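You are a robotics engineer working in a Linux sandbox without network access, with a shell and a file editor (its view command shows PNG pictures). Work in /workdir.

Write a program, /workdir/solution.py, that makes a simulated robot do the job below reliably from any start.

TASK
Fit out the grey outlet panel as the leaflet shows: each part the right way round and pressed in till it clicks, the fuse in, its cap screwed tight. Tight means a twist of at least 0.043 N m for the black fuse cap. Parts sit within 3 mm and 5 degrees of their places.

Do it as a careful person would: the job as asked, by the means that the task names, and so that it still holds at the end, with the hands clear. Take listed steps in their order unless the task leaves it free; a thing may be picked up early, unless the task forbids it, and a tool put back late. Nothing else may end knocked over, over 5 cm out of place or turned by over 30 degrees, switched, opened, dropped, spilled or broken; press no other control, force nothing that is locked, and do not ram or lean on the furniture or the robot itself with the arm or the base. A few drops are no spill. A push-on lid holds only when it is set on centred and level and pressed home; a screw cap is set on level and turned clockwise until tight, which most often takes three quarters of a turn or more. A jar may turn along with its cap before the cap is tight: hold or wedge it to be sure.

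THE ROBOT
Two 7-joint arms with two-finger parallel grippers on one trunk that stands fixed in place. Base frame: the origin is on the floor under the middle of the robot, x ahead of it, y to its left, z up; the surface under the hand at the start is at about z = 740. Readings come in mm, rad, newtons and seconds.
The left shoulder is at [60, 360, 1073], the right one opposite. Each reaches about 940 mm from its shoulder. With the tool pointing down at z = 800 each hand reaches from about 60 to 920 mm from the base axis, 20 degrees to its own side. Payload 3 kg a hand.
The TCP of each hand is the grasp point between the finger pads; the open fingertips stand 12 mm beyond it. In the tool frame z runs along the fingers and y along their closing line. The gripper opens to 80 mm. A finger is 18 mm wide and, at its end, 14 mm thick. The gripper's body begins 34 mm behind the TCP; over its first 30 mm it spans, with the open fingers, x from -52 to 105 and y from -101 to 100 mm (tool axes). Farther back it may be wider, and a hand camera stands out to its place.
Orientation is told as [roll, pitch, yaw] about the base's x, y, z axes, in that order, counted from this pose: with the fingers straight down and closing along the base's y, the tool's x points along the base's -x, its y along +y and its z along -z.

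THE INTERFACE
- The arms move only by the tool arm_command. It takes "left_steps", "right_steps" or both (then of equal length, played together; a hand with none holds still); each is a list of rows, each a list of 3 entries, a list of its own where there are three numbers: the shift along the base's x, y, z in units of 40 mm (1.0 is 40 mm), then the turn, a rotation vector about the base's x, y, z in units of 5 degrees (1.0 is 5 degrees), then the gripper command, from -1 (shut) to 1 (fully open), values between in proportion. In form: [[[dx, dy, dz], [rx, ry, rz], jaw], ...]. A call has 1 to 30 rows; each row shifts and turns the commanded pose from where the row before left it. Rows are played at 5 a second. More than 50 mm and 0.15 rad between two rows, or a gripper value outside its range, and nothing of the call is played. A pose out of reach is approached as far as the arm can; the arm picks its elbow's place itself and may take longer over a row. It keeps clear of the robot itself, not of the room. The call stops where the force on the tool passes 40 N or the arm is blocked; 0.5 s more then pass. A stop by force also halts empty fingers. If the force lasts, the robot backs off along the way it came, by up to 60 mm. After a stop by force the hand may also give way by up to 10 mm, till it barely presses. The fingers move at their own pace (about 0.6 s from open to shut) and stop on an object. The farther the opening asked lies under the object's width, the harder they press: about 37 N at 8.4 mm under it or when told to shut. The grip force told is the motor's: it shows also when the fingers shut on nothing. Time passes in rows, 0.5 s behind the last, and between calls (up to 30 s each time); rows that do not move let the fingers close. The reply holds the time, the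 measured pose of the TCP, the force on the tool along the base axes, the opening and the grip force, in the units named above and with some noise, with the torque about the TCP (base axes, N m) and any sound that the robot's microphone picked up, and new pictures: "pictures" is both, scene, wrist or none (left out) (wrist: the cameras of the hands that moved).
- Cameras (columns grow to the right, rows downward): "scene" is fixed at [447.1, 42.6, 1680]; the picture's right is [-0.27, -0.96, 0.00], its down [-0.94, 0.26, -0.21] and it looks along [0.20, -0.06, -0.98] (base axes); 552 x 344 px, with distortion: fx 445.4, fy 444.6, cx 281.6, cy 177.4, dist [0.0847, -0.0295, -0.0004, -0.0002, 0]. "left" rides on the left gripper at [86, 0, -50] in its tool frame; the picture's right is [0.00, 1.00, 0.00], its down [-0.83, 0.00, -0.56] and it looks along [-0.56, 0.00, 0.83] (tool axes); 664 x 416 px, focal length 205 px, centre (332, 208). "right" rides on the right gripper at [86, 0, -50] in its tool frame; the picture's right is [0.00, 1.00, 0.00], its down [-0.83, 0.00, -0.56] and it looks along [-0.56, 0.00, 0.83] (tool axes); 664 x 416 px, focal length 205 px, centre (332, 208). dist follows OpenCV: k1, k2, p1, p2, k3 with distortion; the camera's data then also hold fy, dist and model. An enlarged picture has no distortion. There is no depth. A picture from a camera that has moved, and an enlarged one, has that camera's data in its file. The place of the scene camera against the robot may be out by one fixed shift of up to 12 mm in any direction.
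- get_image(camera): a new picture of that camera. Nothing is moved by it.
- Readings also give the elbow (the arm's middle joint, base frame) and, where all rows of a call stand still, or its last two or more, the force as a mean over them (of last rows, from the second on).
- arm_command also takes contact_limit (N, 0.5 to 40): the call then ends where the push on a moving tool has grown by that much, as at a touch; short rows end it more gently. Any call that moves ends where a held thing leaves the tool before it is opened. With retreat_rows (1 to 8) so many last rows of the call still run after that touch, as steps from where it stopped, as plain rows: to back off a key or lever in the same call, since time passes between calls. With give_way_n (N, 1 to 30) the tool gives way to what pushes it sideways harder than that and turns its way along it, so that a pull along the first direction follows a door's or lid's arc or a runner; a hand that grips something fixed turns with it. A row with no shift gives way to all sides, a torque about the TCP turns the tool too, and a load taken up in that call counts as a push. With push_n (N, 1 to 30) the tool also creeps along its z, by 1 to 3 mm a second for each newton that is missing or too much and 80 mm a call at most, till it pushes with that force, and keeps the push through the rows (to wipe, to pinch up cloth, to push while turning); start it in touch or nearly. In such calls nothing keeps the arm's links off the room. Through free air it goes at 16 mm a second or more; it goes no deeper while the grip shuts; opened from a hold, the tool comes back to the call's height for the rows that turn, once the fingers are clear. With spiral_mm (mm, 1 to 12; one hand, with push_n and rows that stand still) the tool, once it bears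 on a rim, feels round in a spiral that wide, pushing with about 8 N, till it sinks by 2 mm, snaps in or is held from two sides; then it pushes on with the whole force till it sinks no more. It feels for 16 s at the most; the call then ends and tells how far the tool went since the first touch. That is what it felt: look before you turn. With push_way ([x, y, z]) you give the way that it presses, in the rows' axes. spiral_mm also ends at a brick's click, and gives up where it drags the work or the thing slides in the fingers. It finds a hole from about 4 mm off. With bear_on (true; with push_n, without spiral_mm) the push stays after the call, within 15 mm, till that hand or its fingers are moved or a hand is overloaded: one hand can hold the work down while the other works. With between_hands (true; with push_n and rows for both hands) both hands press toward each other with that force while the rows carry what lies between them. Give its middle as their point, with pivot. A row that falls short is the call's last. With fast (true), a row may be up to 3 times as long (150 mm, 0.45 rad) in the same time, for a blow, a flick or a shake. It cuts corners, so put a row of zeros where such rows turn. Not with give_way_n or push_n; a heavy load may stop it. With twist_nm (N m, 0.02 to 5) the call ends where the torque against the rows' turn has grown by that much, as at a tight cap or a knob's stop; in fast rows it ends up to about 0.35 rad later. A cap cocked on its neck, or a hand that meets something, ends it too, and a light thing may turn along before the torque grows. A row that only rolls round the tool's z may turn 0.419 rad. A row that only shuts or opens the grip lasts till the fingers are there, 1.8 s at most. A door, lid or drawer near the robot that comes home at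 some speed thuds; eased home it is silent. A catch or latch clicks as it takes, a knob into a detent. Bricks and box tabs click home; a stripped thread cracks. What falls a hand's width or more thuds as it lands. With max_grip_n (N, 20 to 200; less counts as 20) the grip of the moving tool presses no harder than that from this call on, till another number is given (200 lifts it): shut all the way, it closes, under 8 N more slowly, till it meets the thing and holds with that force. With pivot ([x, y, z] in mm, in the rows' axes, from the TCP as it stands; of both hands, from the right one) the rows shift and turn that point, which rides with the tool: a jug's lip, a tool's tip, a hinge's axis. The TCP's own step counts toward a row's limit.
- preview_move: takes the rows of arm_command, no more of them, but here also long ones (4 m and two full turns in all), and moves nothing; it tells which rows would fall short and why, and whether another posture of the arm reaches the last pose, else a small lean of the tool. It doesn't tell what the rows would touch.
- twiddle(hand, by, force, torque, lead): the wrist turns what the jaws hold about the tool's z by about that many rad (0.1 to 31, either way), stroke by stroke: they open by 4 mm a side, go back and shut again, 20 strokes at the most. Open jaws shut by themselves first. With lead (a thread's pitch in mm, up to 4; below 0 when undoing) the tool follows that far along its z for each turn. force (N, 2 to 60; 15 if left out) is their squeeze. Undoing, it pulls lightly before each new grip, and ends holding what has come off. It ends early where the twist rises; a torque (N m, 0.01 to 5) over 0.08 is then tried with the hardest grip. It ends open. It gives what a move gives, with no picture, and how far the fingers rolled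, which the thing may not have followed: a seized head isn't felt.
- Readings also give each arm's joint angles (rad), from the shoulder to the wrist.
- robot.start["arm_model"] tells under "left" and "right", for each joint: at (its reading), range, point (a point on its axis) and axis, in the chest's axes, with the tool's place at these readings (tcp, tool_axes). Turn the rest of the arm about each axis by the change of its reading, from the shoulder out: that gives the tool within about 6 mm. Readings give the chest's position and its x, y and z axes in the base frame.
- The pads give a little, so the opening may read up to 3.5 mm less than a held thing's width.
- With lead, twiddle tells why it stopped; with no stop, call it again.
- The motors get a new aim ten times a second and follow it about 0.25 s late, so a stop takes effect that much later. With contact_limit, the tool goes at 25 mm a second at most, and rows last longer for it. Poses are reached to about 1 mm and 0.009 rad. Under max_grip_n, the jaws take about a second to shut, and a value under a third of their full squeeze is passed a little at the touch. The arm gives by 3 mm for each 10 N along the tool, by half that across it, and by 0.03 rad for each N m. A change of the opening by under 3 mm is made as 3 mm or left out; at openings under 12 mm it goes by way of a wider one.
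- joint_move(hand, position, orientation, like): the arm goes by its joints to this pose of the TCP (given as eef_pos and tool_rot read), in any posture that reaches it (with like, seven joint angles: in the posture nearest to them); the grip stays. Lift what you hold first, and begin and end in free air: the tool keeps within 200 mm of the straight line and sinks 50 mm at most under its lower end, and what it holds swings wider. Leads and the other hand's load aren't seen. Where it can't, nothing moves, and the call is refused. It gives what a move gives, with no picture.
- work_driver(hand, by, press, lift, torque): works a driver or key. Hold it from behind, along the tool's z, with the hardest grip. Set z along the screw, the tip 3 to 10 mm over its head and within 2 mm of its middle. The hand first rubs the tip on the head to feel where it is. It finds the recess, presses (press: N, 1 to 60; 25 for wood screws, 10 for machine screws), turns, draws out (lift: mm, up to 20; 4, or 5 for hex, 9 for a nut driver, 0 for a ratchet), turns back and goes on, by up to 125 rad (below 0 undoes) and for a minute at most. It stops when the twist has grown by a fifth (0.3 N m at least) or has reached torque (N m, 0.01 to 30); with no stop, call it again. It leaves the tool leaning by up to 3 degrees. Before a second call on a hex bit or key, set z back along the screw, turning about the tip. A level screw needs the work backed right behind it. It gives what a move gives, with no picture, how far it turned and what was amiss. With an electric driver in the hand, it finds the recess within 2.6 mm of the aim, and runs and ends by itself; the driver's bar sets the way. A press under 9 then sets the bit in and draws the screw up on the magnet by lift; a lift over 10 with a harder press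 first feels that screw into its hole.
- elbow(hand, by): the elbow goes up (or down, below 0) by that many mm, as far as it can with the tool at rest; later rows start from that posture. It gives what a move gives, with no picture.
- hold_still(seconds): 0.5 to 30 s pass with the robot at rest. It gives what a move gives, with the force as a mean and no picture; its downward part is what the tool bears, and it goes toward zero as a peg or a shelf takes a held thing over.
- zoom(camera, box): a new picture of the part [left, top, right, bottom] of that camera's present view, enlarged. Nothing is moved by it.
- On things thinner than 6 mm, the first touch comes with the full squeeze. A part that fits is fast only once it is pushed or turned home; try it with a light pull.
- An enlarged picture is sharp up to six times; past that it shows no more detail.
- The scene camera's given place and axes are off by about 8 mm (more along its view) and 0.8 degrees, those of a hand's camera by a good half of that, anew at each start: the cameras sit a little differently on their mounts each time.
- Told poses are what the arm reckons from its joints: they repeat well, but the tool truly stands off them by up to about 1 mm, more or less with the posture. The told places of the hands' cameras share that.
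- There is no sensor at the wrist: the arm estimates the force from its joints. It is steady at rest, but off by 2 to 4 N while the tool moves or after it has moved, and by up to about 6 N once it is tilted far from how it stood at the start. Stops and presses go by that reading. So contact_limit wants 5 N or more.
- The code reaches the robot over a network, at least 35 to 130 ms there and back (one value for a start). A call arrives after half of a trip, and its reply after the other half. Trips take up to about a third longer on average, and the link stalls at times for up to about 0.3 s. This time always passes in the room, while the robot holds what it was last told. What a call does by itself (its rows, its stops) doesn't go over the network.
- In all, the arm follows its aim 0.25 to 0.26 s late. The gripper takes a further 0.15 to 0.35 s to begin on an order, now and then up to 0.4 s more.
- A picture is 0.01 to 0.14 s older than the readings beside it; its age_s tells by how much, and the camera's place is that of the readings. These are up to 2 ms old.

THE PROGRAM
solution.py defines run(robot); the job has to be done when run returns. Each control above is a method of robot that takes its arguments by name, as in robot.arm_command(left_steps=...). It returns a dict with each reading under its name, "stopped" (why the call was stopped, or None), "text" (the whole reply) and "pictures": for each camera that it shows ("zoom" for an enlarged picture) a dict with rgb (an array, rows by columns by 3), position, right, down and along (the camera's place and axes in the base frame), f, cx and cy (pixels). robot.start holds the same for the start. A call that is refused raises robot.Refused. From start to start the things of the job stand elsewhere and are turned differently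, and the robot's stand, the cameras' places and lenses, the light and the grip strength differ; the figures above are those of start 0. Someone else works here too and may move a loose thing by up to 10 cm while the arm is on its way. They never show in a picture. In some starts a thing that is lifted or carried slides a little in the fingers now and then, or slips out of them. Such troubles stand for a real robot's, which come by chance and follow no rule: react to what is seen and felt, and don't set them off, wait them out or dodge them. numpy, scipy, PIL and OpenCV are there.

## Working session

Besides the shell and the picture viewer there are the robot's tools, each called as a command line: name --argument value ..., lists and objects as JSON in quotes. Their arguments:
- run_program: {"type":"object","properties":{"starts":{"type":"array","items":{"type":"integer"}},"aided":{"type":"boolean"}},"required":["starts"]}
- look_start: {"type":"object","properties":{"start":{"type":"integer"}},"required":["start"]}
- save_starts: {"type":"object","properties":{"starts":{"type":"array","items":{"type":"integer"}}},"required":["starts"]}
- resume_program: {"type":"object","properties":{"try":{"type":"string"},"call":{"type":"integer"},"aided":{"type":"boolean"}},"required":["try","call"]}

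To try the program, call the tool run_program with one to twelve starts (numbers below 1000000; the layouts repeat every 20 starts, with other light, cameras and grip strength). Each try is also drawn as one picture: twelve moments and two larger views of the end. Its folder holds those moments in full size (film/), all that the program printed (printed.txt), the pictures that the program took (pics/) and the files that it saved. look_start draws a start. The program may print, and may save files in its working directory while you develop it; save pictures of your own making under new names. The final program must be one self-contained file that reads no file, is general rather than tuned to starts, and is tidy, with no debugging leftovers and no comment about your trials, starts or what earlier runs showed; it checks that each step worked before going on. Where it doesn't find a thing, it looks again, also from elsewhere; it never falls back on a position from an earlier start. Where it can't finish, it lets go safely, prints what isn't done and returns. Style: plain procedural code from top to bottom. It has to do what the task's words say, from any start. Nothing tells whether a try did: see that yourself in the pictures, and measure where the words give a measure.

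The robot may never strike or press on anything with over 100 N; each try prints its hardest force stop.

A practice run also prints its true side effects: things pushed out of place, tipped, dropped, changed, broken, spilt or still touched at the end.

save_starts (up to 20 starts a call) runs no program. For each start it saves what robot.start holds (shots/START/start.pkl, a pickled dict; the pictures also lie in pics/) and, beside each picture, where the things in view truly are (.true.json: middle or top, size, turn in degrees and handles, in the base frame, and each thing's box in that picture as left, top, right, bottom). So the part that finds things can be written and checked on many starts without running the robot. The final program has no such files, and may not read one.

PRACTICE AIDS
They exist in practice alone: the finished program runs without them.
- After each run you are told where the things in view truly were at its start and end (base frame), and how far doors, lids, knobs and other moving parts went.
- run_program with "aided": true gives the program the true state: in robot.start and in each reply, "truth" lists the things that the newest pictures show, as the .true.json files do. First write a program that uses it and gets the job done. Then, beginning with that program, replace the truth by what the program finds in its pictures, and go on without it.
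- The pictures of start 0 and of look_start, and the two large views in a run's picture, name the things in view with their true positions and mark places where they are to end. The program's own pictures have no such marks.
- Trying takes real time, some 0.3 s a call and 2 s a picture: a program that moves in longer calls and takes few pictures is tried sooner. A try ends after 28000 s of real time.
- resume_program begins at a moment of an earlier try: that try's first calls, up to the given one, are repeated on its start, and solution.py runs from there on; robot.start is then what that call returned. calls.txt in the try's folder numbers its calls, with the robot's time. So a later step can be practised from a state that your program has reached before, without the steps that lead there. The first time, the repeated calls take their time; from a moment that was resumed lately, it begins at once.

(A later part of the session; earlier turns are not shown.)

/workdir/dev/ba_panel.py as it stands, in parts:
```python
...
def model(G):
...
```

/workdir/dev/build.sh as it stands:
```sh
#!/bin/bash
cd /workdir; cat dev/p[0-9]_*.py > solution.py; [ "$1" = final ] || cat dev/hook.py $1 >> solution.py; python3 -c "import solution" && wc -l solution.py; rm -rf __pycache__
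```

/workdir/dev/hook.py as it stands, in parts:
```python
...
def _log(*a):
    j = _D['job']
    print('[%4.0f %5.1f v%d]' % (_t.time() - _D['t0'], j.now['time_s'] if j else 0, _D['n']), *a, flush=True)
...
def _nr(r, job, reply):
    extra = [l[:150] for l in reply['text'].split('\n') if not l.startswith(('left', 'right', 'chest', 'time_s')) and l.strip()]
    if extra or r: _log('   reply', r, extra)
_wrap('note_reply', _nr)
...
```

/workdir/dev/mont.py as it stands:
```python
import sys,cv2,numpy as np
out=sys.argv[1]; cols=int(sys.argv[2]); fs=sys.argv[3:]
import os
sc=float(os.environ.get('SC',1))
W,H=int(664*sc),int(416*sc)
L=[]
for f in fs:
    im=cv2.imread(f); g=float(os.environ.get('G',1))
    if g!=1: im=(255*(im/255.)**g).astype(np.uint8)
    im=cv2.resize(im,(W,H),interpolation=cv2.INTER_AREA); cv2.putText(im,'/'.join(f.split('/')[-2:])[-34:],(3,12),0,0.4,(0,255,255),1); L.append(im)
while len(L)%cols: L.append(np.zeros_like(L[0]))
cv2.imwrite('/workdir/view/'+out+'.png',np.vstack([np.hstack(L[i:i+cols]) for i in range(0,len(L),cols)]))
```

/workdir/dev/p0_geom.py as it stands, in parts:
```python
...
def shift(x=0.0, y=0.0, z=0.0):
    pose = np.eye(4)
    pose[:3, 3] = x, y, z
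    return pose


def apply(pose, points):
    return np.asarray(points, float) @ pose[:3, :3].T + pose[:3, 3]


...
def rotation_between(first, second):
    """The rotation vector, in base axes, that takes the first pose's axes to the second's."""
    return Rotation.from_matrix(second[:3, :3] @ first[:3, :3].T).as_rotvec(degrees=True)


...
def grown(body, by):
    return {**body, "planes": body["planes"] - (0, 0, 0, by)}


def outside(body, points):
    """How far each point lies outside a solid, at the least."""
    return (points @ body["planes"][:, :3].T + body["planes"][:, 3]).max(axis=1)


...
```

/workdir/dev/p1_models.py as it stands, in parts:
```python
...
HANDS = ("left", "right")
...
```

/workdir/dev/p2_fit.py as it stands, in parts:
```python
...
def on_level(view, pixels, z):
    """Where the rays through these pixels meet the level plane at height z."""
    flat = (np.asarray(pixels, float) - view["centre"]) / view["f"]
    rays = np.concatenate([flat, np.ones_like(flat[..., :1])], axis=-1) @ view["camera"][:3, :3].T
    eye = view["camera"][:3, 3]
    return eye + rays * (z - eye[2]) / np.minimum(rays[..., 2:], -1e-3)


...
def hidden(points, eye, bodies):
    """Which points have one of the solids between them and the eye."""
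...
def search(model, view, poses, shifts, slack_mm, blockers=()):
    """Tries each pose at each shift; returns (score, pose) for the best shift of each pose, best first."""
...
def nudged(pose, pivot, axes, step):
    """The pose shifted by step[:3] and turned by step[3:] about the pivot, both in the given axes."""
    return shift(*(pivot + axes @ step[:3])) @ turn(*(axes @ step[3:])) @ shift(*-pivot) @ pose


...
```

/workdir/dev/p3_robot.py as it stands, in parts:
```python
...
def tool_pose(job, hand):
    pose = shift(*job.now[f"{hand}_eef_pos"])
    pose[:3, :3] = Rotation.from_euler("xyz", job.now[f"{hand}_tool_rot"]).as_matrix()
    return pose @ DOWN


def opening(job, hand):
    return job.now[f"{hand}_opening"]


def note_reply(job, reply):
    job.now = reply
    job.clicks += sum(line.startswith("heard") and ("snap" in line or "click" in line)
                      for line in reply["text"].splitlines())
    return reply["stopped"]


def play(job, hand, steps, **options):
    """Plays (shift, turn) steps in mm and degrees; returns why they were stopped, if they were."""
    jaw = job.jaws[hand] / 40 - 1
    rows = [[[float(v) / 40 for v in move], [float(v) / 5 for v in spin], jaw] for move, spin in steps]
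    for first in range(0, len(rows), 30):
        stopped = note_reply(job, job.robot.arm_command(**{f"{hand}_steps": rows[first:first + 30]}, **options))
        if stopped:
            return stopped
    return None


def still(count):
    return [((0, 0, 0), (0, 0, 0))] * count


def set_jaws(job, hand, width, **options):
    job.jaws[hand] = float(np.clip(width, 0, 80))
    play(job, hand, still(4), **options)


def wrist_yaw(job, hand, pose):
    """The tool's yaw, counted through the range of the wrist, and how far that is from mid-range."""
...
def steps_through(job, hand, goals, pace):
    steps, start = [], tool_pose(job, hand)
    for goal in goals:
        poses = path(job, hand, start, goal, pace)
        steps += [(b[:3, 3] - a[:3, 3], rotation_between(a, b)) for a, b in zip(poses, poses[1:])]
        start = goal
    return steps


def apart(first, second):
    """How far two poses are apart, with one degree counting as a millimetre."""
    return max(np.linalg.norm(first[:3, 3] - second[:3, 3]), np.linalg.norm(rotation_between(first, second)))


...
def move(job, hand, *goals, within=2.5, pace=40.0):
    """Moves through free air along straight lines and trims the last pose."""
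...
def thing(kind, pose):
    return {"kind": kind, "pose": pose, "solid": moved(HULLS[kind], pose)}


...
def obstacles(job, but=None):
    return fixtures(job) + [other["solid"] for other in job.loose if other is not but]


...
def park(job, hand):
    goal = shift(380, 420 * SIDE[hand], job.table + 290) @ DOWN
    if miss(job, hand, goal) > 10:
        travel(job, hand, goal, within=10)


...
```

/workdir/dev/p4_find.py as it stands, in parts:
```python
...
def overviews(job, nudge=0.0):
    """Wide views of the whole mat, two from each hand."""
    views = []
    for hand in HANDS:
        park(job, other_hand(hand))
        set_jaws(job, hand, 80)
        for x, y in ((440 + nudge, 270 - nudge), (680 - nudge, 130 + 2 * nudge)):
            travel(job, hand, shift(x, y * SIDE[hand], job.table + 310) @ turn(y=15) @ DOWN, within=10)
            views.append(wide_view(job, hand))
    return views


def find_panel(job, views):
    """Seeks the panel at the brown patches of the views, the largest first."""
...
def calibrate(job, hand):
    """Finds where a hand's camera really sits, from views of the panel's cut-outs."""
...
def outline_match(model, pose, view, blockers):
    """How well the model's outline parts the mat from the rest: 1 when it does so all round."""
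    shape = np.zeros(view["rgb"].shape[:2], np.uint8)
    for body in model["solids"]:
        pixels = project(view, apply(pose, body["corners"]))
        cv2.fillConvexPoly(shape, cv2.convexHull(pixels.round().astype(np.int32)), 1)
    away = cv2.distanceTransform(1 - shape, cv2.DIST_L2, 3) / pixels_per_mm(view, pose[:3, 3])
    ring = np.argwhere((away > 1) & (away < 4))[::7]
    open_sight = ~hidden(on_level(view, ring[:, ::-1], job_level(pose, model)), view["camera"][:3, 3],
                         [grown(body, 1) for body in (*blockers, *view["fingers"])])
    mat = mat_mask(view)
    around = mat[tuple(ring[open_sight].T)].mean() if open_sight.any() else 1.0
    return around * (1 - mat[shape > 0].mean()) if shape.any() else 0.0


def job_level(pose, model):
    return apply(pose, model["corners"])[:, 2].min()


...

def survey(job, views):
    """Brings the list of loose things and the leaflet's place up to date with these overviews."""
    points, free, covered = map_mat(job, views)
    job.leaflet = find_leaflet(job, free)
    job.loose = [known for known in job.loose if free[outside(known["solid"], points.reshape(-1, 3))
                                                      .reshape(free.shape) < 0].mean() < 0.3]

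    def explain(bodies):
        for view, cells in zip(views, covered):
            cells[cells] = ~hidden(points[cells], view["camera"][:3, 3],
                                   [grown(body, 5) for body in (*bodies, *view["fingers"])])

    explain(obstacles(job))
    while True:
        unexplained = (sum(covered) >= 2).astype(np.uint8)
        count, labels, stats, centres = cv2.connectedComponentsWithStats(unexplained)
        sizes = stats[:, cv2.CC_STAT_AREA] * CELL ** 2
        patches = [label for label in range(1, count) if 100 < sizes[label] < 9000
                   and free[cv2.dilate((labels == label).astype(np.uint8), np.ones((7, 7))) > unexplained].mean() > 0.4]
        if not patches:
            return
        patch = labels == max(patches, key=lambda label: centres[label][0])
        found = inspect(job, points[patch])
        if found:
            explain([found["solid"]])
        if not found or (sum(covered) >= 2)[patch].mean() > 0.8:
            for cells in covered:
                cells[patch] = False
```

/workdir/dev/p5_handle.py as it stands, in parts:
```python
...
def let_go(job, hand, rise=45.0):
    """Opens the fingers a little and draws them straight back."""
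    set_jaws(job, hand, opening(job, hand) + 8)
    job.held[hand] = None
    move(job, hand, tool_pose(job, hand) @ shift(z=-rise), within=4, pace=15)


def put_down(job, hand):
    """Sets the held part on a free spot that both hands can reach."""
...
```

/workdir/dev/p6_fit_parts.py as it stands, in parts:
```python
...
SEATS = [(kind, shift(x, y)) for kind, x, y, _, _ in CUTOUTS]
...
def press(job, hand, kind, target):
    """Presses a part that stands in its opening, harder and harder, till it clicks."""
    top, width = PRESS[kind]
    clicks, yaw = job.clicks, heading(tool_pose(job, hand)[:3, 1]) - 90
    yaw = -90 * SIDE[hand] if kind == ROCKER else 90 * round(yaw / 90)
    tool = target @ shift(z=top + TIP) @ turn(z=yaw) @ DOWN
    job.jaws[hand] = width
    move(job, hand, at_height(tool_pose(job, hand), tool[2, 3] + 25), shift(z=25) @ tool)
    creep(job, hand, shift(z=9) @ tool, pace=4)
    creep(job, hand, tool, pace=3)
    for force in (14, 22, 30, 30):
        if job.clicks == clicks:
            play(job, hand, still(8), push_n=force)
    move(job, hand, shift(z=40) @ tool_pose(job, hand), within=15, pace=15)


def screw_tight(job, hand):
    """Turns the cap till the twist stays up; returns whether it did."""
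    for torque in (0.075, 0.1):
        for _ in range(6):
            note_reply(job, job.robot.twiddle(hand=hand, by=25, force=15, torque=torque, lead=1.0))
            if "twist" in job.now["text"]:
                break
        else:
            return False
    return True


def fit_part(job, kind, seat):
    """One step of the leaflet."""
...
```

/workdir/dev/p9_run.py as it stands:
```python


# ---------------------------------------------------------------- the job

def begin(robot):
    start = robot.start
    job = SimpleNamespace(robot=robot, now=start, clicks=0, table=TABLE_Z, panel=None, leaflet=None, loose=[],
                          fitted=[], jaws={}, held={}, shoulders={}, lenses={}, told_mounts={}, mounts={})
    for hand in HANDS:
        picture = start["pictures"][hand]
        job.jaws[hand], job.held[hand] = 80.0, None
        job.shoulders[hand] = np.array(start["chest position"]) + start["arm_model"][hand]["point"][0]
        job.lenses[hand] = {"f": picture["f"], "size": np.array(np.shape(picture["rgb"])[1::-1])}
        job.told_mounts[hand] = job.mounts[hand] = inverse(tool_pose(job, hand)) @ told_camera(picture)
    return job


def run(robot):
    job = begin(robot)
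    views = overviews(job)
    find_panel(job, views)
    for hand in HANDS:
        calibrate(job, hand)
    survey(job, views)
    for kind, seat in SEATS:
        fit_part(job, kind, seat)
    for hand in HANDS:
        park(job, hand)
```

run_program --starts '[0]'

```text
start 0: the program crashed; ended at 130 s after 63 calls; force stops 0; side effects: none; picture: runs/014_start0/film.png
truly, at the start (base frame, mm): white cartridge fuse middle [675.0, -212.0, 760.0], turned 90.0 degrees; black mains outlet middle [746.0, 94.0, 752.0], turned -151.0 degrees; black mains outlet middle [655.0, 258.0, 752.0], turned -176.0 degrees; grey usb module middle [764.0, 216.0, 752.0], turned -34.0 degrees; red rocker middle [760.0, -9.0, 754.0], turned -92.0 degrees; black fuse socket middle [482.0, -7.0, 749.0], turned 156.0 degrees; black fuse cap middle [629.0, -116.0, 748.0], turned 112.0 degrees; grey outlet panel middle [630.0, 30.0, 775.0], turned -90.0 degrees
truly, at the end (base frame, mm): white cartridge fuse middle [675.0, -212.0, 760.0], turned 90.0 degrees; black mains outlet middle [767.0, 172.0, 752.0], turned -139.0 degrees; black mains outlet middle [655.0, 258.0, 752.0], turned -176.0 degrees; grey usb module middle [764.0, 216.0, 752.0], turned -34.0 degrees; red rocker middle [760.0, -9.0, 754.0], turned -92.0 degrees; black fuse socket middle [482.0, -7.0, 749.0], turned 156.0 degrees; black fuse cap middle [629.0, -116.0, 748.0], turned 112.0 degrees; grey outlet panel middle [630.0, 30.0, 775.0], turned -90.0 degrees; leaflet middle [914.0, 47.0, 873.0], turned -87.0 degrees
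30.0 776.6 yaw -0.0 up [0. 0. 1.])
[  47  77.7 v19] cal right [ 4.99 -1.99 -1.7 ] [-0.43 -0.09 -0.07] panel (628.7 29.9 775.6 yaw 0.1 up [0. 0. 1.])
[  48  77.7 v19] leaflet [[825.0, -172.0, 740.0], [1018.0, -162.0, 1005.0], [1018.0, -162.0, 740.0], [803.0, 248.0, 740.0], [996.0, 258.0, 1005.0], [996.0, 258.0, 740.0]]
[  55  90.4 v20] identify [659. 260. 740.] 7 9 0.89 mains outlet (656.5 258.9 760.3 yaw -86.0 up [-0.01 -0.    1.  ])
[  59  94.3 v21] identify [768. 219. 740.] 7 9 0.87 USB module (764.8 217.2 761.9 yaw 56.4 up [-0.02  0.    1.  ])
[  63  98.1 v22] identify [748.  95. 740.] 7 9 0.90 mains outlet (747.5 94.3 760.6 yaw -60.5 up [-0.01  0.    1.  ])
[  69 107.5 v23] identify [482.  -7. 740.] 7 9 0.92 fuse socket (488.2 -11.3 749.2 yaw -66.8 up [ 0.91 -0.4   0.1 ])
[  73 112.0 v24] identify [765.  -8. 740.] 7 9 0.75 rocker (759.0 -9.0 759.8 yaw -1.5 up [ 0.01 -0.    1.  ])
[  77 116.0 v25] identify [ 629. -115.  740.] 7 9 0.79 fuse cap (628.0 -116.0 739.5 yaw 0.4 up [-0.   -0.01  1.  ])
[  81 119.8 v26] identify [ 677. -190.  740.] 7 9 0.99 fuse block (674.0 -190.5 739.7 yaw 0.0 up [-0. -0.  1.])
[  81 119.8 v26] fuse 0.97 (673.7 -212.5 743.7 yaw 0.0 up [-0.  0.  1.])
[  81 119.8 v26] grasp mains outlet left fit (747.5 94.3 771.1 yaw -60.5 up [-0.  0.  1.]) gap 10.6 reach 49
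[  85 130.3 v27] TROUBLE in look_again the mains outlet is no longer where it was seen
Traceback (most recent call last):
  File "solution.py", line 1191, in run
    fit_part(job, kind, seat)
    ~~~~~~~~^^^^^^^^^^^^^^^^^
  File "solution.py", line 1155, in fit_part
    hand = fetch(job, kind, seat_on(job.panel, seat))
  File "solution.py", line 1041, in fetch
    hand, use = pick(job, min(parts, key=lambda part: np.linalg.norm(part["pose"][:3, 3] - seat[:3, 3])), seat)
                ~~~~^^^^^^^^^^^^^^^^^^^^^^^^^^^^^^^^^^^^^^^^^^^^^^^^^^^^^^^^^^^^^^^^^^^^^^^^^^^^^^^^^^^^^^^^^^^
  File "solution.py", line 953, in pick
    part.update(thing(kind, look_again(job, hand, part)))
                            ~~~~~~~~~~^^^^^^^^^^^^^^^^^
  File "solution.py", line 1211, in g
    r = f(*a, **k)
  File "solution.py", line 910, in look_again
    raise Trouble(f"the {kind} is no longer where it was seen")
<run_path>.Trouble: the mains outlet is no longer where it was seen
```

```bash
cd /workdir; cat > dev/ed.py <<'E'
def sub(f,a,b):
    s=open('/workdir/dev/'+f).read(); assert s.count(a)==1,(f,a,s.count(a)); open('/workdir/dev/'+f,'w').write(s.replace(a,b))
def fn(f,name,new):
    import re
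    s=open('/workdir/dev/'+f).read()
    m=re.search(r'^(@functools.cache\n)?def %s\(.*?(?=^\n\n\S|\Z)'%name,s,re.S|re.M); assert m,name
    open('/workdir/dev/'+f,'w').write(s[:m.start()]+new.lstrip('\n')+s[m.end()+(2 if not new and m.end()<len(s) else 0):])
E
python3 - <<'E'
exec(open('/workdir/dev/ed.py').read())
fn('p9_run.py','run','''
def free_hands(job):
    """Sets down what a hand still holds, or opens it, and lifts both hands clear."""
    for hand in HANDS:
        try:
            if job.held[hand] and opening(job, hand) > 2:
                move(job, hand, shift(z=30) @ tool_pose(job, hand), within=15, pace=10)
                put_down(job, hand)
        except (Trouble, job.robot.Refused):
            pass
        try:
            if job.held[hand] or tool_pose(job, hand)[2, 3] < job.table + 110:
                let_go(job, hand, rise=60)
        except (Trouble, job.robot.Refused):
            pass


def do_step(job, kind, seat):
    """Does one step of the leaflet; after any trouble it looks for the things anew and tries again."""
    for attempt in range(8):
        try:
            if attempt:
                survey(job, overviews(job, nudge=20 * (attempt % 3)))
            fit_part(job, kind, seat)
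            return True
        except (Trouble, job.robot.Refused) as trouble:
            print(f"{kind}: {trouble}")
            free_hands(job)
    return False


def run(robot):
    job = begin(robot)
    views = overviews(job)
    find_panel(job, views)
    for hand in HANDS:
        calibrate(job, hand)
    survey(job, views)
    for kind, seat in SEATS:
        if not do_step(job, kind, seat):
            break
    for hand in HANDS:
        park(job, hand)
''')
E
sed -i 's/range(8):\n        try/X/' dev/p9_run.py; sed -i 's/for attempt in range(8)/for attempt in range(3)/' dev/p9_run.py; dev/build.sh
```

```text
1287 solution.py
```

run_program --starts '[0]'

```text
start 0: the program ran to its end; ended at 486 s after 258 calls; force stops 1, the hardest at 40 N; side effects: none; picture: runs/015_start0/film.png
truly, at the start (base frame, mm): white cartridge fuse middle [675.0, -212.0, 760.0], turned 90.0 degrees; black mains outlet middle [746.0, 94.0, 752.0], turned -151.0 degrees; black mains outlet middle [655.0, 258.0, 752.0], turned -176.0 degrees; grey usb module middle [764.0, 216.0, 752.0], turned -34.0 degrees; red rocker middle [760.0, -9.0, 754.0], turned -92.0 degrees; black fuse socket middle [482.0, -7.0, 749.0], turned 156.0 degrees; black fuse cap middle [629.0, -116.0, 748.0], turned 112.0 degrees; grey outlet panel middle [630.0, 30.0, 775.0], turned -90.0 degrees
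truly, at the end (base frame, mm): white cartridge fuse middle [675.0, -212.0, 760.0], turned 90.0 degrees; black mains outlet middle [647.0, 32.0, 768.0], turned -90.0 degrees; black mains outlet middle [613.0, 32.0, 768.0], turned -90.0 degrees; grey usb module middle [630.0, 82.0, 768.0], turned -90.0 degrees; red rocker middle [644.0, -19.0, 771.0], turned -90.0 degrees; black fuse socket middle [609.0, -19.0, 768.0], turned 32.0 degrees; black fuse cap middle [629.0, -116.0, 748.0], turned 112.0 degrees
ne, as far along as the tool got ['stops so far: 1, the hardest at 40 N', "stopped in row 5 (right hand): the force on the tool changed by as much as was asked; the commanded pose now lies on the row's line, as far along as t"]
[ 314 430.7 v64] creep left 1.5 off [-0.11 -0.17  1.53] (608.3 -19.2 799.3 yaw -0.1 up [ 0. -0.  1.]) open 0.0 F [ 0.5  1.1 -2.3]
[ 319 432.9 v64]    reply None ['heard: snap', 'stops so far: 1, the hardest at 40 N']
[ 319 432.9 v64] push {'push_n': 14} (608.1 -19.6 797.8 yaw -0.2 up [-0. -0.  1.]) open 0.0 F [-8.5 -3.7 14.3]
[ 320 434.3 v64]    reply None ['stops so far: 1, the hardest at 40 N']
[ 321 436.4 v64]    reply None ['stops so far: 1, the hardest at 40 N']
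[ 322 436.4 v65] panel 0.90 right (629.3 29.6 776.4 yaw 0.2 up [-0.   -0.01  1.  ])
[ 323 436.4 v66] height fuse socket 0.6431084645329292 0.98
fuse: no loose fuse was found
[ 324 441.3 v66]    reply None ['stops so far: 1, the hardest at 40 N']
[ 325 443.3 v66]    reply None ['stops so far: 1, the hardest at 40 N']
[ 326 445.5 v66]    reply None ['stops so far: 1, the hardest at 40 N']
[ 328 448.2 v67]    reply None ['stops so far: 1, the hardest at 40 N']
[ 330 451.6 v68]    reply None ['stops so far: 1, the hardest at 40 N']
[ 331 453.4 v68]    reply None ['stops so far: 1, the hardest at 40 N']
[ 331 455.6 v68]    reply None ['stops so far: 1, the hardest at 40 N']
[ 333 458.1 v69]    reply None ['stops so far: 1, the hardest at 40 N']
[ 334 458.1 v70] leaflet [[823.0, -164.0, 740.0], [1016.0, -154.0, 1005.0], [1016.0, -154.0, 740.0], [801.0, 256.0, 740.0], [994.0, 266.0, 1005.0], [994.0, 266.0, 740.0]]
fuse: no loose fuse was found
[ 338 463.8 v70]    reply None ['stops so far: 1, the hardest at 40 N']
[ 339 465.2 v70]    reply None ['stops so far: 1, the hardest at 40 N']
[ 340 468.4 v70]    reply None ['stops so far: 1, the hardest at 40 N']
[ 342 471.5 v71]    reply None ['stops so far: 1, the hardest at 40 N']
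[ 343 474.6 v72]    reply None ['stops so far: 1, the hardest at 40 N']
[ 344 476.0 v72]    reply None ['stops so far: 1, the hardest at 40 N']
[ 345 478.6 v72]    reply None ['stops so far: 1, the hardest at 40 N']
[ 346 481.0 v73]    reply None ['stops so far: 1, the hardest at 40 N']
[ 348 481.0 v74] leaflet [[823.0, -164.0, 740.0], [1016.0, -154.0, 1005.0], [1016.0, -154.0, 740.0], [801.0, 256.0, 740.0], [994.0, 266.0, 1005.0], [994.0, 266.0, 740.0]]
fuse: no loose fuse was found
[ 351 486.3 v74]    reply None ['stops so far: 1, the hardest at 40 N']
```

```bash
cd /workdir; python3 - <<'E'
exec(open('/workdir/dev/ed.py').read())
sub('hook.py',"""not l.startswith(('left', 'right', 'chest', 'time_s')) and l.strip()]
    if extra or r: _log('   reply', r, extra)""","""not l.startswith(('left', 'right', 'chest', 'time_s', 'stops so', 'stopped in')) and l.strip()]
    if extra or r: _log('   reply', r and r[:110], extra)""")
E
grep -v "reply None \['stops" runs/015_start0/printed.txt | cut -c1-210 | sed 's/up \[[-0. ]*1\.\]//g' | sed -n 12,200p
```

```text
[  81 120.4 v26] fuse 0.97 (675.3 -212.6 743.9 yaw 0.1 up [-0.04  0.02  1.  ])
[  81 120.4 v26] grasp mains outlet left fit (747.0 94.3 771.5 yaw -60.4 ) gap 9.8 reach 50
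[  86 131.1 v27] again 1.00 (747.1 94.0 760.9 yaw -60.4 up [-0.    0.01  1.  ]) was (747.0 94.4 761.0 yaw -60.4 )
[  87 134.3 v27] creep left 0.4 off [-0.13  0.38 -0.18] (747.0 94.4 793.2 yaw -60.6 up [-0.   -0.01  1.  ]) open 61.0 F [ 1.3  0.  -0.1]
[  88 136.1 v27] creep left 0.4 off [-0.33  0.08  0.12] (746.8 94.1 771.5 yaw -60.6 up [-0.   -0.01  1.  ]) open 61.0 F [-0.1  1.5 -0.7]
[  89 137.9 v27] closed (746.7 93.6 771.6 yaw -60.4 ) open 44.8 F [-0.5  0.5 -0.7] grip (0.3 0.0 -10.6 yaw 0.2 up [-0.01  0.    1.  ])
[  90 139.5 v28] grip 0.98 (0.8 0.4 -10.4 yaw 0.1 )
[  94 142.8 v29] grip 0.97 (0.7 0.4 -10.4 yaw 0.0 )
[  94 142.8 v30] panel 0.93 left (630.8 30.4 777.3 yaw 0.2 )
[  95 144.6 v30] trim [ 0.14 -0.27 -0.06] [-0.06  0.25  0.04]
[  96 145.6 v30] trim [ 0.44  0.43 -0.26] [ 0.34 -0.38  0.1 ]
[  97 146.5 v30] trim [-0.16  0.33  0.44] [-0.12  0.13  0.04]
[  98 147.5 v30] trim [-0.26 -0.57 -0.26] [-0.12  0.25  0.04]
[ 100 150.1 v30] creep left 0.9 off [0.54 0.53 0.44] (647.6 32.7 792.1 yaw 0.2 up [-0.01  0.01  1.  ]) open 44.8 F [0.2 0.7 0.5]
[ 100 150.1 v30] inserted (647.6 32.7 792.1 yaw 0.2 up [-0.01  0.01  1.  ]) open 44.8 F [0.2 0.7 0.5] part-seat [0.59 0.5  4.45]
[ 102 155.9 v30] creep left 0.3 off [0.11 0.25 0.1 ] (647.9 32.8 802.9 yaw 0.2 ) open 13.8 F [1.1 2.2 0.3]
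[ 104 157.7 v30] creep left 1.2 off [ 0.31 -0.35  1.1 ] (648.1 32.2 794.9 yaw 0.2 up [-0.    0.01  1.  ]) open 13.8 F [0.2 0.3 2. ]
[ 106 159.8 v30] push {'push_n': 14} (648.5 31.3 794.5 yaw 0.3 up [-0.    0.01  1.  ]) open 13.9 F [-2.2  1.6 14.2]
[ 107 160.9 v30]    reply stopped in row 3 (left hand): the force on the tool passed its limit at 40 N (the readings are from after the stop); the commanded pose is now the measured one ['heard: snap', 'stops s
[ 107 160.9 v30] push {'push_n': 22} (648.9 31.7 793.7 yaw 0.3 up [-0.    0.01  1.  ]) open 13.8 F [ 0.7 -1.   1. ]
[ 110 164.1 v31] panel 0.94 left (630.9 29.9 777.5 yaw 0.2 )
[ 111 164.1 v32] height mains outlet -0.1176286398715547 1.00
[ 111 164.1 v32] grasp mains outlet left fit (656.2 258.9 771.3 yaw -85.9 ) gap 39.8 reach 124
[ 114 169.2 v33] again 1.00 (656.2 258.8 760.9 yaw -85.9 ) was (656.2 258.9 760.8 yaw -85.9 )
[ 115 172.6 v33] creep left 1.0 off [ 0.45  0.93 -0.17] (656.6 259.7 793.2 yaw -85.5 ) open 60.8 F [-1.   1.7  0.6]
[ 116 174.4 v33] creep left 0.6 off [-0.15 -0.57  0.03] (656.0 258.2 771.4 yaw -85.9 up [-0.    0.01  1.  ]) open 60.8 F [ 0.2 -0.5 -0.3]
[ 117 176.2 v33] closed (656.0 258.2 771.4 yaw -85.9 up [-0.    0.01  1.  ]) open 44.8 F [ 0.2 -0.5 -0.6] grip (-0.6 0.0 -10.5 yaw 0.0 )
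[ 119 177.8 v34] grip 0.99 (-0.3 0.4 -10.5 yaw 0.1 up [0.01 0.   1.  ])
[ 122 181.6 v35] grip 0.98 (-0.3 0.4 -10.5 yaw 0.1 up [0.01 0.   1.  ])
[ 123 181.6 v36] panel 0.91 left (630.9 29.7 777.4 yaw 0.2 )
[ 124 183.3 v36] trim [0.16 0.9  0.31] [-0.31  0.13  0.18]
[ 125 184.3 v36] trim [-0.14 -0.1   0.31] [0.2  0.02 0.18]
[ 126 185.3 v36] trim [ 0.46 -0.2  -0.59] [ 0.09 -0.5  -0.33]
[ 126 186.3 v36] trim [-0.34  0.2   0.31] [-0.26  0.07  0.18]
[ 129 189.1 v36] creep left 0.2 off [ 0.06 -0.2   0.01] (614.2 31.2 791.9 yaw 0.3 up [-0.01 -0.    1.  ]) open 44.8 F [0.4 0.7 0.8]
[ 129 189.1 v36] inserted (614.2 31.2 791.9 yaw 0.3 up [-0.01 -0.    1.  ]) open 44.8 F [0.4 0.7 0.8] part-seat [ 0.07 -0.18  4.01]
[ 132 194.8 v36] creep left 0.9 off [ 0.45 -0.21 -0.7 ] (614.3 31.6 802.2 yaw 0.3 up [-0.01 -0.    1.  ]) open 13.8 F [0.3 0.  0.3]
[ 133 196.2 v36] creep left 1.0 off [0.25 0.39 0.9 ] (614.1 32.2 794.8 yaw 0.3 up [0.01 0.   1.  ]) open 13.8 F [-0.2  1.1  1.3]
[ 135 198.4 v36] push {'push_n': 14} (614.8 32.2 794.5 yaw 0.3 ) open 13.8 F [-2.3  2.9 12.6]
[ 138 200.6 v36]    reply None ['heard: snap', 'stops so far: 1, the hardest at 40 N']
[ 138 200.6 v36] push {'push_n': 22} (614.7 32.4 793.5 yaw 0.3 ) open 13.8 F [-7.1  5.  22.7]
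[ 140 203.8 v37] panel 0.99 left (630.5 29.9 777.3 yaw 0.2 )
[ 141 203.8 v38] height mains outlet 0.03556205470022178 0.93
[ 141 203.8 v38] grasp USB module left fit (764.9 216.8 771.5 yaw -33.4 ) gap 18.5 reach 67
[ 143 207.8 v39] TROUBLE in look_again the USB module is no longer where it was seen
USB module: the USB module is no longer where it was seen
[ 154 228.3 v43] leaflet [[825.0, -164.0, 740.0], [1018.0, -154.0, 1005.0], [1018.0, -154.0, 740.0], [803.0, 256.0, 740.0], [996.0, 266.0, 1005.0], [996.0, 266.0, 740.0]]
solution.py:802: RuntimeWarning: Mean of empty slice.
  .reshape(free.shape) < 0].mean() < 0.3]
numpy/_core/_methods.py:144: RuntimeWarning: invalid value encountered in scalar divide
  ret = ret.dtype.type(ret / rcount)
[ 162 237.8 v44] identify [778. 273. 740.] 7 9 0.89 USB module (774.6 269.0 762.2 yaw 55.6 up [-0.01  0.01  1.  ])
[ 168 247.7 v45] identify [ 885. -170.  740.] 7 9 0.37 fuse cap (884.3 -159.4 739.9 yaw 0.1 )
[ 200 247.7 v45] identify [ 885. -170.  740.] 29 45 0.70 fuse block (871.6 -150.0 739.9 yaw 90.4 )
[ 200 247.7 v45] fuse 0.36 (894.2 -152.2 743.9 yaw 90.3 up [ 0.06 -0.02  1.  ])
[ 200 247.7 v45] grasp USB module left fit (774.6 269.0 771.7 yaw -34.4 ) gap 22.5 reach 66
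[ 213 285.7 v46] again 0.93 (774.4 269.0 762.5 yaw 55.6 up [-0.01  0.01  1.  ]) was (774.6 269.0 762.2 yaw 55.6 up [-0.01  0.01  1.  ])
[ 214 289.0 v46] creep left 0.4 off [0.37 0.08 0.14] (774.8 269.1 794.1 yaw -34.3 up [0.   0.01 1.  ]) open 42.8 F [1.7 0.1 1.1]
[ 215 290.8 v46] creep left 0.4 off [ 0.17 -0.02 -0.36] (774.6 269.0 771.6 yaw -34.8 ) open 42.8 F [-0.3 -0.8  0.9]
[ 216 292.6 v46] closed (774.6 268.9 771.6 yaw -34.8 ) open 26.8 F [-0.3 -0.8  0.9] grip (-0.2 0.0 -9.1 yaw 90.3 up [-0.02  0.    1.  ])
[ 217 294.1 v47] grip 0.96 (0.5 0.5 -9.9 yaw 90.4 up [-0.02  0.    1.  ])
[ 220 297.6 v48] grip 0.95 (0.6 0.5 -10.0 yaw 90.5 up [-0.02 -0.    1.  ])
[ 221 297.6 v49] panel 0.98 left (630.8 30.5 777.1 yaw 0.1 up [ 0.   -0.01  1.  ])
[ 221 299.2 v49] trim [-0.43  0.75 -0.33] [0.35 0.05 0.22]
[ 222 300.2 v49] trim [ 0.57 -0.25  0.27] [-0.17  0.28 -0.29]
[ 223 301.2 v49] trim [-0.53  0.15 -0.53] [-0.29 -0.24  0.1 ]
[ 223 302.2 v49] trim [ 0.07 -1.15 -0.03] [0.35 0.1  0.1 ]
[ 225 305.0 v49] creep left 0.3 off [ 0.27 -0.05 -0.13] (630.5 82.8 791.7 yaw -90.6 up [-0.   -0.02  1.  ]) open 26.8 F [-1.2  1.6  1.1]
[ 225 305.0 v49] inserted (630.5 82.8 791.7 yaw -90.6 up [-0.   -0.02  1.  ]) open 26.8 F [-1.2  1.6  1.1] part-seat [ 0.29 -0.04  4.37]
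[ 228 310.7 v49] creep left 0.3 off [-0.2   0.04  0.15] (630.5 82.5 802.5 yaw -89.8 up [-0.01 -0.    1.  ]) open 0.0 F [-1.5  0.8  0.3]
[ 229 312.4 v49]    reply stopped in row 5 (left hand): the force on the tool changed by as much as was asked; the commanded pose now lies on the row's line, as far along as the tool got ['stops so far: 1, the 
[ 229 312.4 v49] creep left 1.4 off [ 0.6  -0.06  1.25] (631.3 82.4 794.6 yaw -90.2 ) open 0.0 F [-0.6  0.4  0. ]
[ 231 314.6 v49] push {'push_n': 14} (631.8 82.2 794.3 yaw -90.1 up [-0.01  0.    1.  ]) open 0.0 F [-3.8  3.3 14.3]
[ 233 316.7 v49]    reply None ['heard: snap', 'stops so far: 1, the hardest at 40 N']
[ 233 316.7 v49] push {'push_n': 22} (631.6 82.3 793.5 yaw -90.1 ) open 0.0 F [-7.8  7.1 21.3]
[ 235 320.1 v50] panel 0.98 left (631.1 30.2 777.1 yaw 0.0 )
[ 236 320.1 v51] height USB module 0.7795217921565154 1.00
[ 236 320.1 v51] grasp rocker right fit (758.9 -8.9 769.2 yaw -1.4 ) gap 29.7 reach 4
[ 240 329.7 v52] again 0.78 (759.1 -8.8 760.0 yaw -1.4 up [ 0.01 -0.    1.  ]) was (759.0 -8.9 760.2 yaw -1.4 up [ 0.01 -0.    1.  ])
[ 242 332.9 v52] creep left 0.6 off [ 0.16  0.47 -0.27] (759.2 -8.3 790.7 yaw -1.4 up [0.   0.01 1.  ]) open 40.0 F [-0.9  1.6 -2.2]
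[ 242 334.7 v52] creep left 0.5 off [ 0.36 -0.33  0.23] (759.4 -9.1 769.2 yaw -1.4 ) open 40.0 F [ 0.5 -0.4 -1.6]
[ 243 336.5 v52] closed (759.4 -9.1 769.3 yaw -1.4 ) open 23.8 F [ 0.4 -0.4 -1.7] grip (-0.3 -0.0 -9.2 yaw -0.0 up [ 0.01 -0.    1.  ])
[ 245 338.2 v53] grip 0.74 (-0.1 -0.5 -9.5 yaw 0.2 up [0.01 0.   1.  ])
[ 248 341.0 v54] grip 0.74 (-0.0 -0.5 -9.5 yaw 0.2 up [0.01 0.   1.  ])
[ 249 341.0 v55] panel 0.96 right (629.2 29.4 776.1 yaw 0.0 up [ 0.   -0.01  1.  ])
[ 250 343.3 v55] trim [ 0.31  0.05 -0.01] [ 0.03 -0.18 -0.24]
[ 250 344.3 v55] trim [0.21 0.55 0.49] [0.2  0.23 0.28]
[ 251 345.3 v55] trim [-0.39  0.65 -0.51] [-0.03 -0.18 -0.24]
[ 251 346.2 v55] trim [ 0.21 -0.75  0.39] [-0.32  0.11  0.05]
[ 253 348.6 v55] creep left 0.2 off [ 0.11  0.15 -0.01] (643.3 -18.7 793.6 yaw -0.1 up [-0.01 -0.01  1.  ]) open 23.8 F [ 1.4 -0.2 -1. ]
[ 253 348.6 v55] inserted (643.3 -18.7 793.6 yaw -0.1 up [-0.01 -0.01  1.  ]) open 23.8 F [ 1.4 -0.2 -1. ] part-seat [0.1  0.18 8.49]
[ 256 357.2 v55] creep left 1.2 off [-0.9   0.76  0.24] (642.3 -18.6 799.8 yaw 89.9 ) open 25.8 F [ 0.5  0.9 -2.8]
[ 257 358.8 v55]    reply stopped in row 5 (right hand): the force on the tool changed by as much as was asked; the commanded pose now lies on the row's line, as far along as the tool got ['stops so far: 1, the
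[ 257 358.8 v55] creep left 1.7 off [-0.   -0.44  1.64] (643.2 -19.8 792.2 yaw 90.4 up [ 0.01 -0.    1.  ]) open 25.8 F [ 0.3  1.7 -2.1]
[ 259 361.0 v55]    reply None ['heard: snap', 'stops so far: 1, the hardest at 40 N']
[ 259 361.0 v55] push {'push_n': 14} (644.0 -19.8 790.7 yaw 90.4 ) open 25.8 F [-7.6 -1.5 14.3]
[ 262 364.2 v56] panel 0.97 right (629.4 29.8 776.0 yaw 0.1 up [ 0.   -0.01  1.  ])
[ 263 364.2 v57] height rocker 0.3886706573541687 0.81
[ 263 364.2 v57] grasp fuse socket left pass (472.8 -4.4 753.7 yaw -23.8 ) gap 39.5 reach 92
[ 267 373.4 v58] again 0.99 (489.3 -10.2 750.2 yaw -67.1 up [ 0.91 -0.4   0.1 ]) was (488.2 -11.2 749.7 yaw -66.6 up [ 0.91 -0.4   0.11])
[ 268 376.6 v58] creep left 0.3 off [ 0.23 -0.13  0.1 ] (474.0 -3.5 776.2 yaw -23.6 ) open 28.1 F [-0.6  0.9  0.2]
[ 269 378.3 v58] creep left 0.5 off [ 0.23  0.07 -0.4 ] (474.0 -3.3 753.7 yaw -24.0 up [0.   0.01 1.  ]) open 28.1 F [-0.1  0.   0.7]
[ 270 380.1 v58] closed (474.0 -3.3 753.8 yaw -24.1 up [0.   0.01 1.  ]) open 12.9 F [-0.1 -0.1  0.7] grip (16.7 0.0 -3.5 yaw -41.6 up [0.99 0.01 0.1 ])
[ 272 381.7 v59] grip 0.97 (16.5 0.4 -3.4 yaw -43.7 up [0.99 0.   0.1 ])
[ 277 386.1 v60] grip 0.96 (16.6 0.4 -3.4 yaw -44.0 up [0.99 0.   0.1 ])
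[ 284 394.2 v61] trim [-0.    0.59  0.59] [0.25 0.28 0.03]
[ 285 395.2 v61] trim [ 0.45  0.14 -0.32] [ 0.13 -0.24  0.09]
[ 286 396.2 v61] trim [ 0.08 -0.45 -0.04] [-0.33 -0.11  0.03]
[ 287 397.2 v61] trim [-0.08  0.06 -0.25] [ 0.07  0.15 -0.2 ]
[ 288 399.0 v61] creep left 0.3 off [ 0.31 -0.11  0.12] (459.3 -29.0 854.3 yaw 89.7 up [ 0.01 -0.67  0.75]) open 24.8 F [-0.8 -0.3 -2.6]
[ 289 400.8 v61] closed (459.3 -29.0 854.3 yaw 89.7 up [ 0.01 -0.67  0.75]) open 9.6 F [-0.4 -0.4 -2.6] grip (-0.0 -0.0 -16.2 yaw 174.8 )
[ 297 409.8 v62] grip 0.88 (-0.2 -0.4 -17.1 yaw 174.6 )
[ 301 414.8 v63] grip 0.90 (0.1 -0.4 -17.4 yaw 174.6 up [ 0.   -0.01  1.  ])
[ 302 414.8 v64] panel 0.93 right (629.2 29.7 776.4 yaw 0.2 up [ 0.   -0.01  1.  ])
[ 303 416.6 v64] trim [-0.11  0.96 -0.12] [-0.26 -0.27 -0.17]
[ 304 417.6 v64] trim [-0.11 -0.24  0.08] [ 0.43  0.19 -0.23]
[ 305 418.6 v64] trim [-0.01 -0.44 -0.32] [-0.2  -0.27  0.29]
[ 306 419.7 v64] trim [0.39 0.06 0.38] [-0.08  0.24 -0.23]
[ 309 423.1 v64] creep left 0.5 off [-0.01  0.46  0.18] (608.3 -18.0 797.3 yaw 0.3 up [-0.    0.01  1.  ]) open 9.6 F [ 1.4  2.1 -1.6]
[ 309 423.1 v64] inserted (608.3 -18.0 797.3 yaw 0.3 up [-0.    0.01  1.  ]) open 9.6 F [ 1.4  2.1 -1.6] part-seat [0.02 0.42 4.18]
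[ 312 429.0 v64] creep left 0.7 off [0.69 0.03 0.13] (609.1 -19.0 806.9 yaw 0.3 ) open 0.0 F [-0.7  2.1 -0.2]
[ 314 430.7 v64]    reply stopped in row 5 (right hand): the force on the tool changed by as much as was asked; the commanded pose now lies on the row's line, as far along as the tool got ['stops so far: 1, the
[ 314 430.7 v64] creep left 1.5 off [-0.11 -0.17  1.53] (608.3 -19.2 799.3 yaw -0.1 ) open 0.0 F [ 0.5  1.1 -2.3]
[ 319 432.9 v64]    reply None ['heard: snap', 'stops so far: 1, the hardest at 40 N']
[ 319 432.9 v64] push {'push_n': 14} (608.1 -19.6 797.8 yaw -0.2 ) open 0.0 F [-8.5 -3.7 14.3]
[ 322 436.4 v65] panel 0.90 right (629.3 29.6 776.4 yaw 0.2 up [-0.   -0.01  1.  ])
[ 323 436.4 v66] height fuse socket 0.6431084645329292 0.98
fuse: no loose fuse was found
[ 334 458.1 v70] leaflet [[823.0, -164.0, 740.0], [1016.0, -154.0, 1005.0], [1016.0, -154.0, 740.0], [801.0, 256.0, 740.0], [994.0, 266.0, 1005.0], [994.0, 266.0, 740.0]]
fuse: no loose fuse was found
[ 348 481.0 v74] leaflet [[823.0, -164.0, 740.0], [1016.0, -154.0, 1005.0], [1016.0, -154.0, 740.0], [801.0, 256.0, 740.0], [994.0, 266.0, 1005.0], [994.0, 266.0, 740.0]]
fuse: no loose fuse was found
```

```bash
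cd /workdir; SC=0.66 python3 dev/mont.py m 3 runs/015_start0/v0{40,41,42,43,45,61,62,64,66}.png
```

```text
(no output)
```

View /workdir/view/m.png

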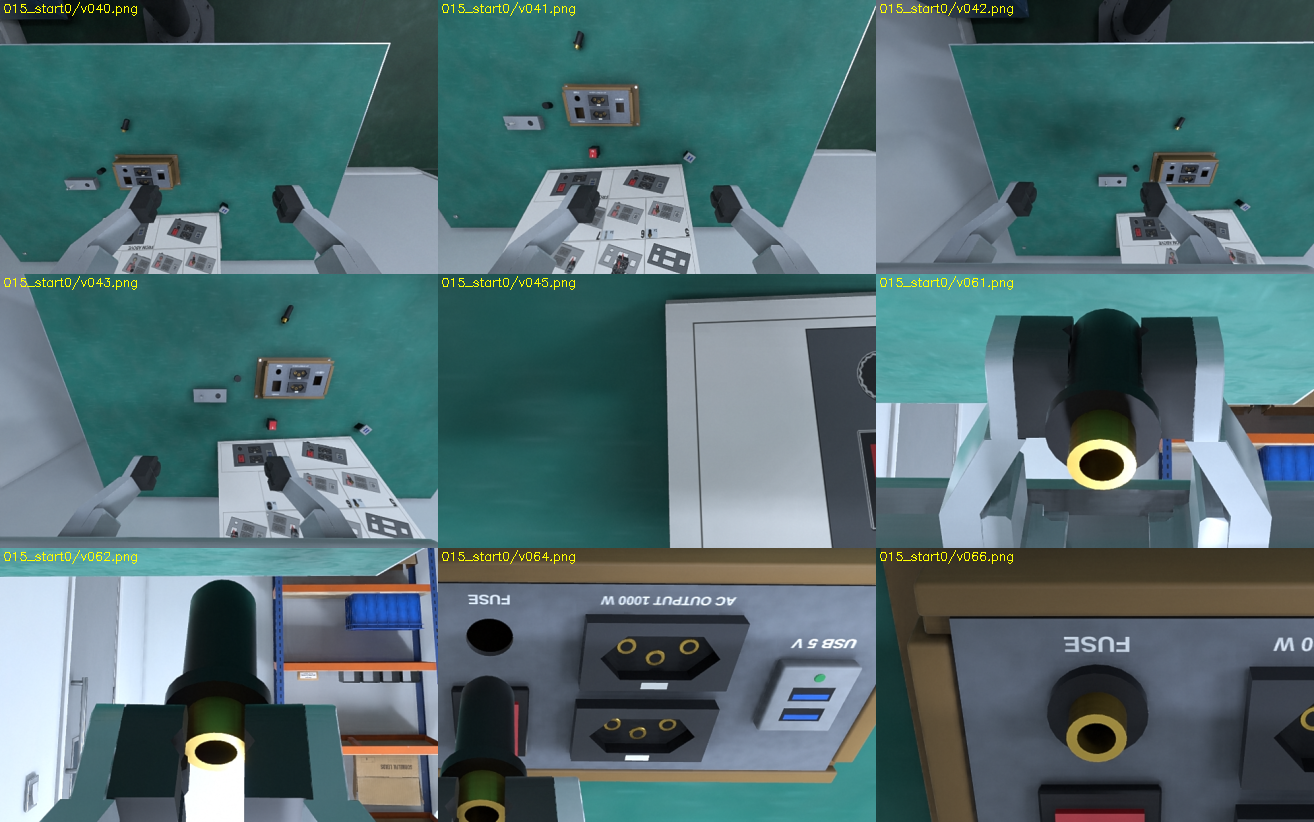

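```bash
cd /workdir; python3 - <<'E'
exec(open('/workdir/dev/ed.py').read())
sub('p4_find.py','''    job.loose = [known for known in job.loose if free[outside(known["solid"], points.reshape(-1, 3))
                                                      .reshape(free.shape) < 0].mean() < 0.3]
''','''    job.loose = [known for known in job.loose if still_there(known, points[free])]
''')
sub('p4_find.py','''def survey(job''','''def still_there(known, bare):
    """Whether little of the mat that shows bare lies under a thing."""
    corners = known["solid"]["corners"]
    near = bare[np.abs(bare[:, :2] - corners[:, :2].mean(axis=0)).max(axis=1) < 60]
    near[:, 2] = corners[:, 2].mean()
    return (outside(known["solid"], near) < -1.5).sum() < 6


def survey(job''')
sub('p4_find.py','''    explain(obstacles(job))
''','''    explain(obstacles(job) + ([grown(job.leaflet, 8)] if job.leaflet else []))
''')
sub('p4_find.py','''((440 + nudge, 270 - nudge), (680 - nudge, 130 + 2 * nudge))''','''((500 + nudge, 290 - nudge), (700 - nudge, 130 + 2 * nudge))''')
sub('p4_find.py','''    around = mat[tuple(ring[open_sight].T)].mean() if open_sight.any() else 1.0
    return around * (1 - mat[shape > 0].mean()) if shape.any() else 0.0


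def job_level(pose, model):
    return apply(pose, model["corners"])[:, 2].min()
''','''    if not len(ring) or open_sight.mean() < 0.5:
        return 0.0
    return mat[tuple(ring[open_sight].T)].mean() * (1 - mat[shape > 0].mean())
''')
sub('p4_find.py','''    open_sight = ~hidden(on_level(view, ring[:, ::-1], job_level(pose, model)), view["camera"][:3, 3],
                         [grown(body, 1) for body in (*blockers, *view["fingers"])])
''','''    behind = on_level(view, ring[:, ::-1], apply(pose, model["corners"])[:, 2].min())
    open_sight = ~hidden(behind, view["camera"][:3, 3], [grown(body, 1) for body in (*blockers, *view["fingers"])])
''')
fn('p3_robot.py','play','''
def play(job, hand, steps, **options):
    """Plays (shift, turn) steps in mm and degrees; returns why they were stopped, if they were.

    The tool rests a little off its commanded pose, so that pose is reckoned from the steps and only
    drawn towards the readings.
    """
    jaw, aim, stopped = job.jaws[hand] / 40 - 1, job.aims[hand], None
    rows = [[[float(v) / 40 for v in way], [float(v) / 5 for v in spin], jaw] for way, spin in steps]
    for first in range(0, len(rows), 30):
        stopped = note_reply(job, job.robot.arm_command(**{f"{hand}_steps": rows[first:first + 30]}, **options))
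        if stopped:
            break
    for way, spin in steps:
        aim = nudged(aim, aim[:3, 3], np.eye(3), np.array([*way, *spin]))
    now = tool_pose(job, hand)
    share = 1.0 if stopped or "push_n" in options or apart(aim, now) > 1.5 else 0.3
    change = np.array([*(now[:3, 3] - aim[:3, 3]), *rotation_between(aim, now)])
    job.aims[hand] = nudged(aim, aim[:3, 3], np.eye(3), share * change)
    return stopped
''')
sub('p3_robot.py','steps, start = [], tool_pose(job, hand)','steps, start = [], job.aims[hand]')
sub('p9_run.py','jaws={}, held','aims={}, jaws={}, held')
sub('p9_run.py','job.jaws[hand], job.held[hand] = 80.0, None','job.aims[hand], job.jaws[hand], job.held[hand] = tool_pose(job, hand), 80.0, None')
sub('p6_fit_parts.py','''            if "twist" in''','''            job.aims[hand] = tool_pose(job, hand)
            if "twist" in''')
sub('p6_fit_parts.py','''    for force in (14, 22, 30, 30):''','''    for force in (14, 20, 26, 30):''')
E
cat > dev/log.sh <<'E'
#!/bin/bash
cut -c1-${W:-200} /workdir/runs/$1*/printed.txt | sed 's/up \[[-0. ]*1\.\]//g' | grep -v -E "${X:-zzzz}"
E
chmod +x dev/log.sh; dev/build.sh
```

```text
1302 solution.py
```

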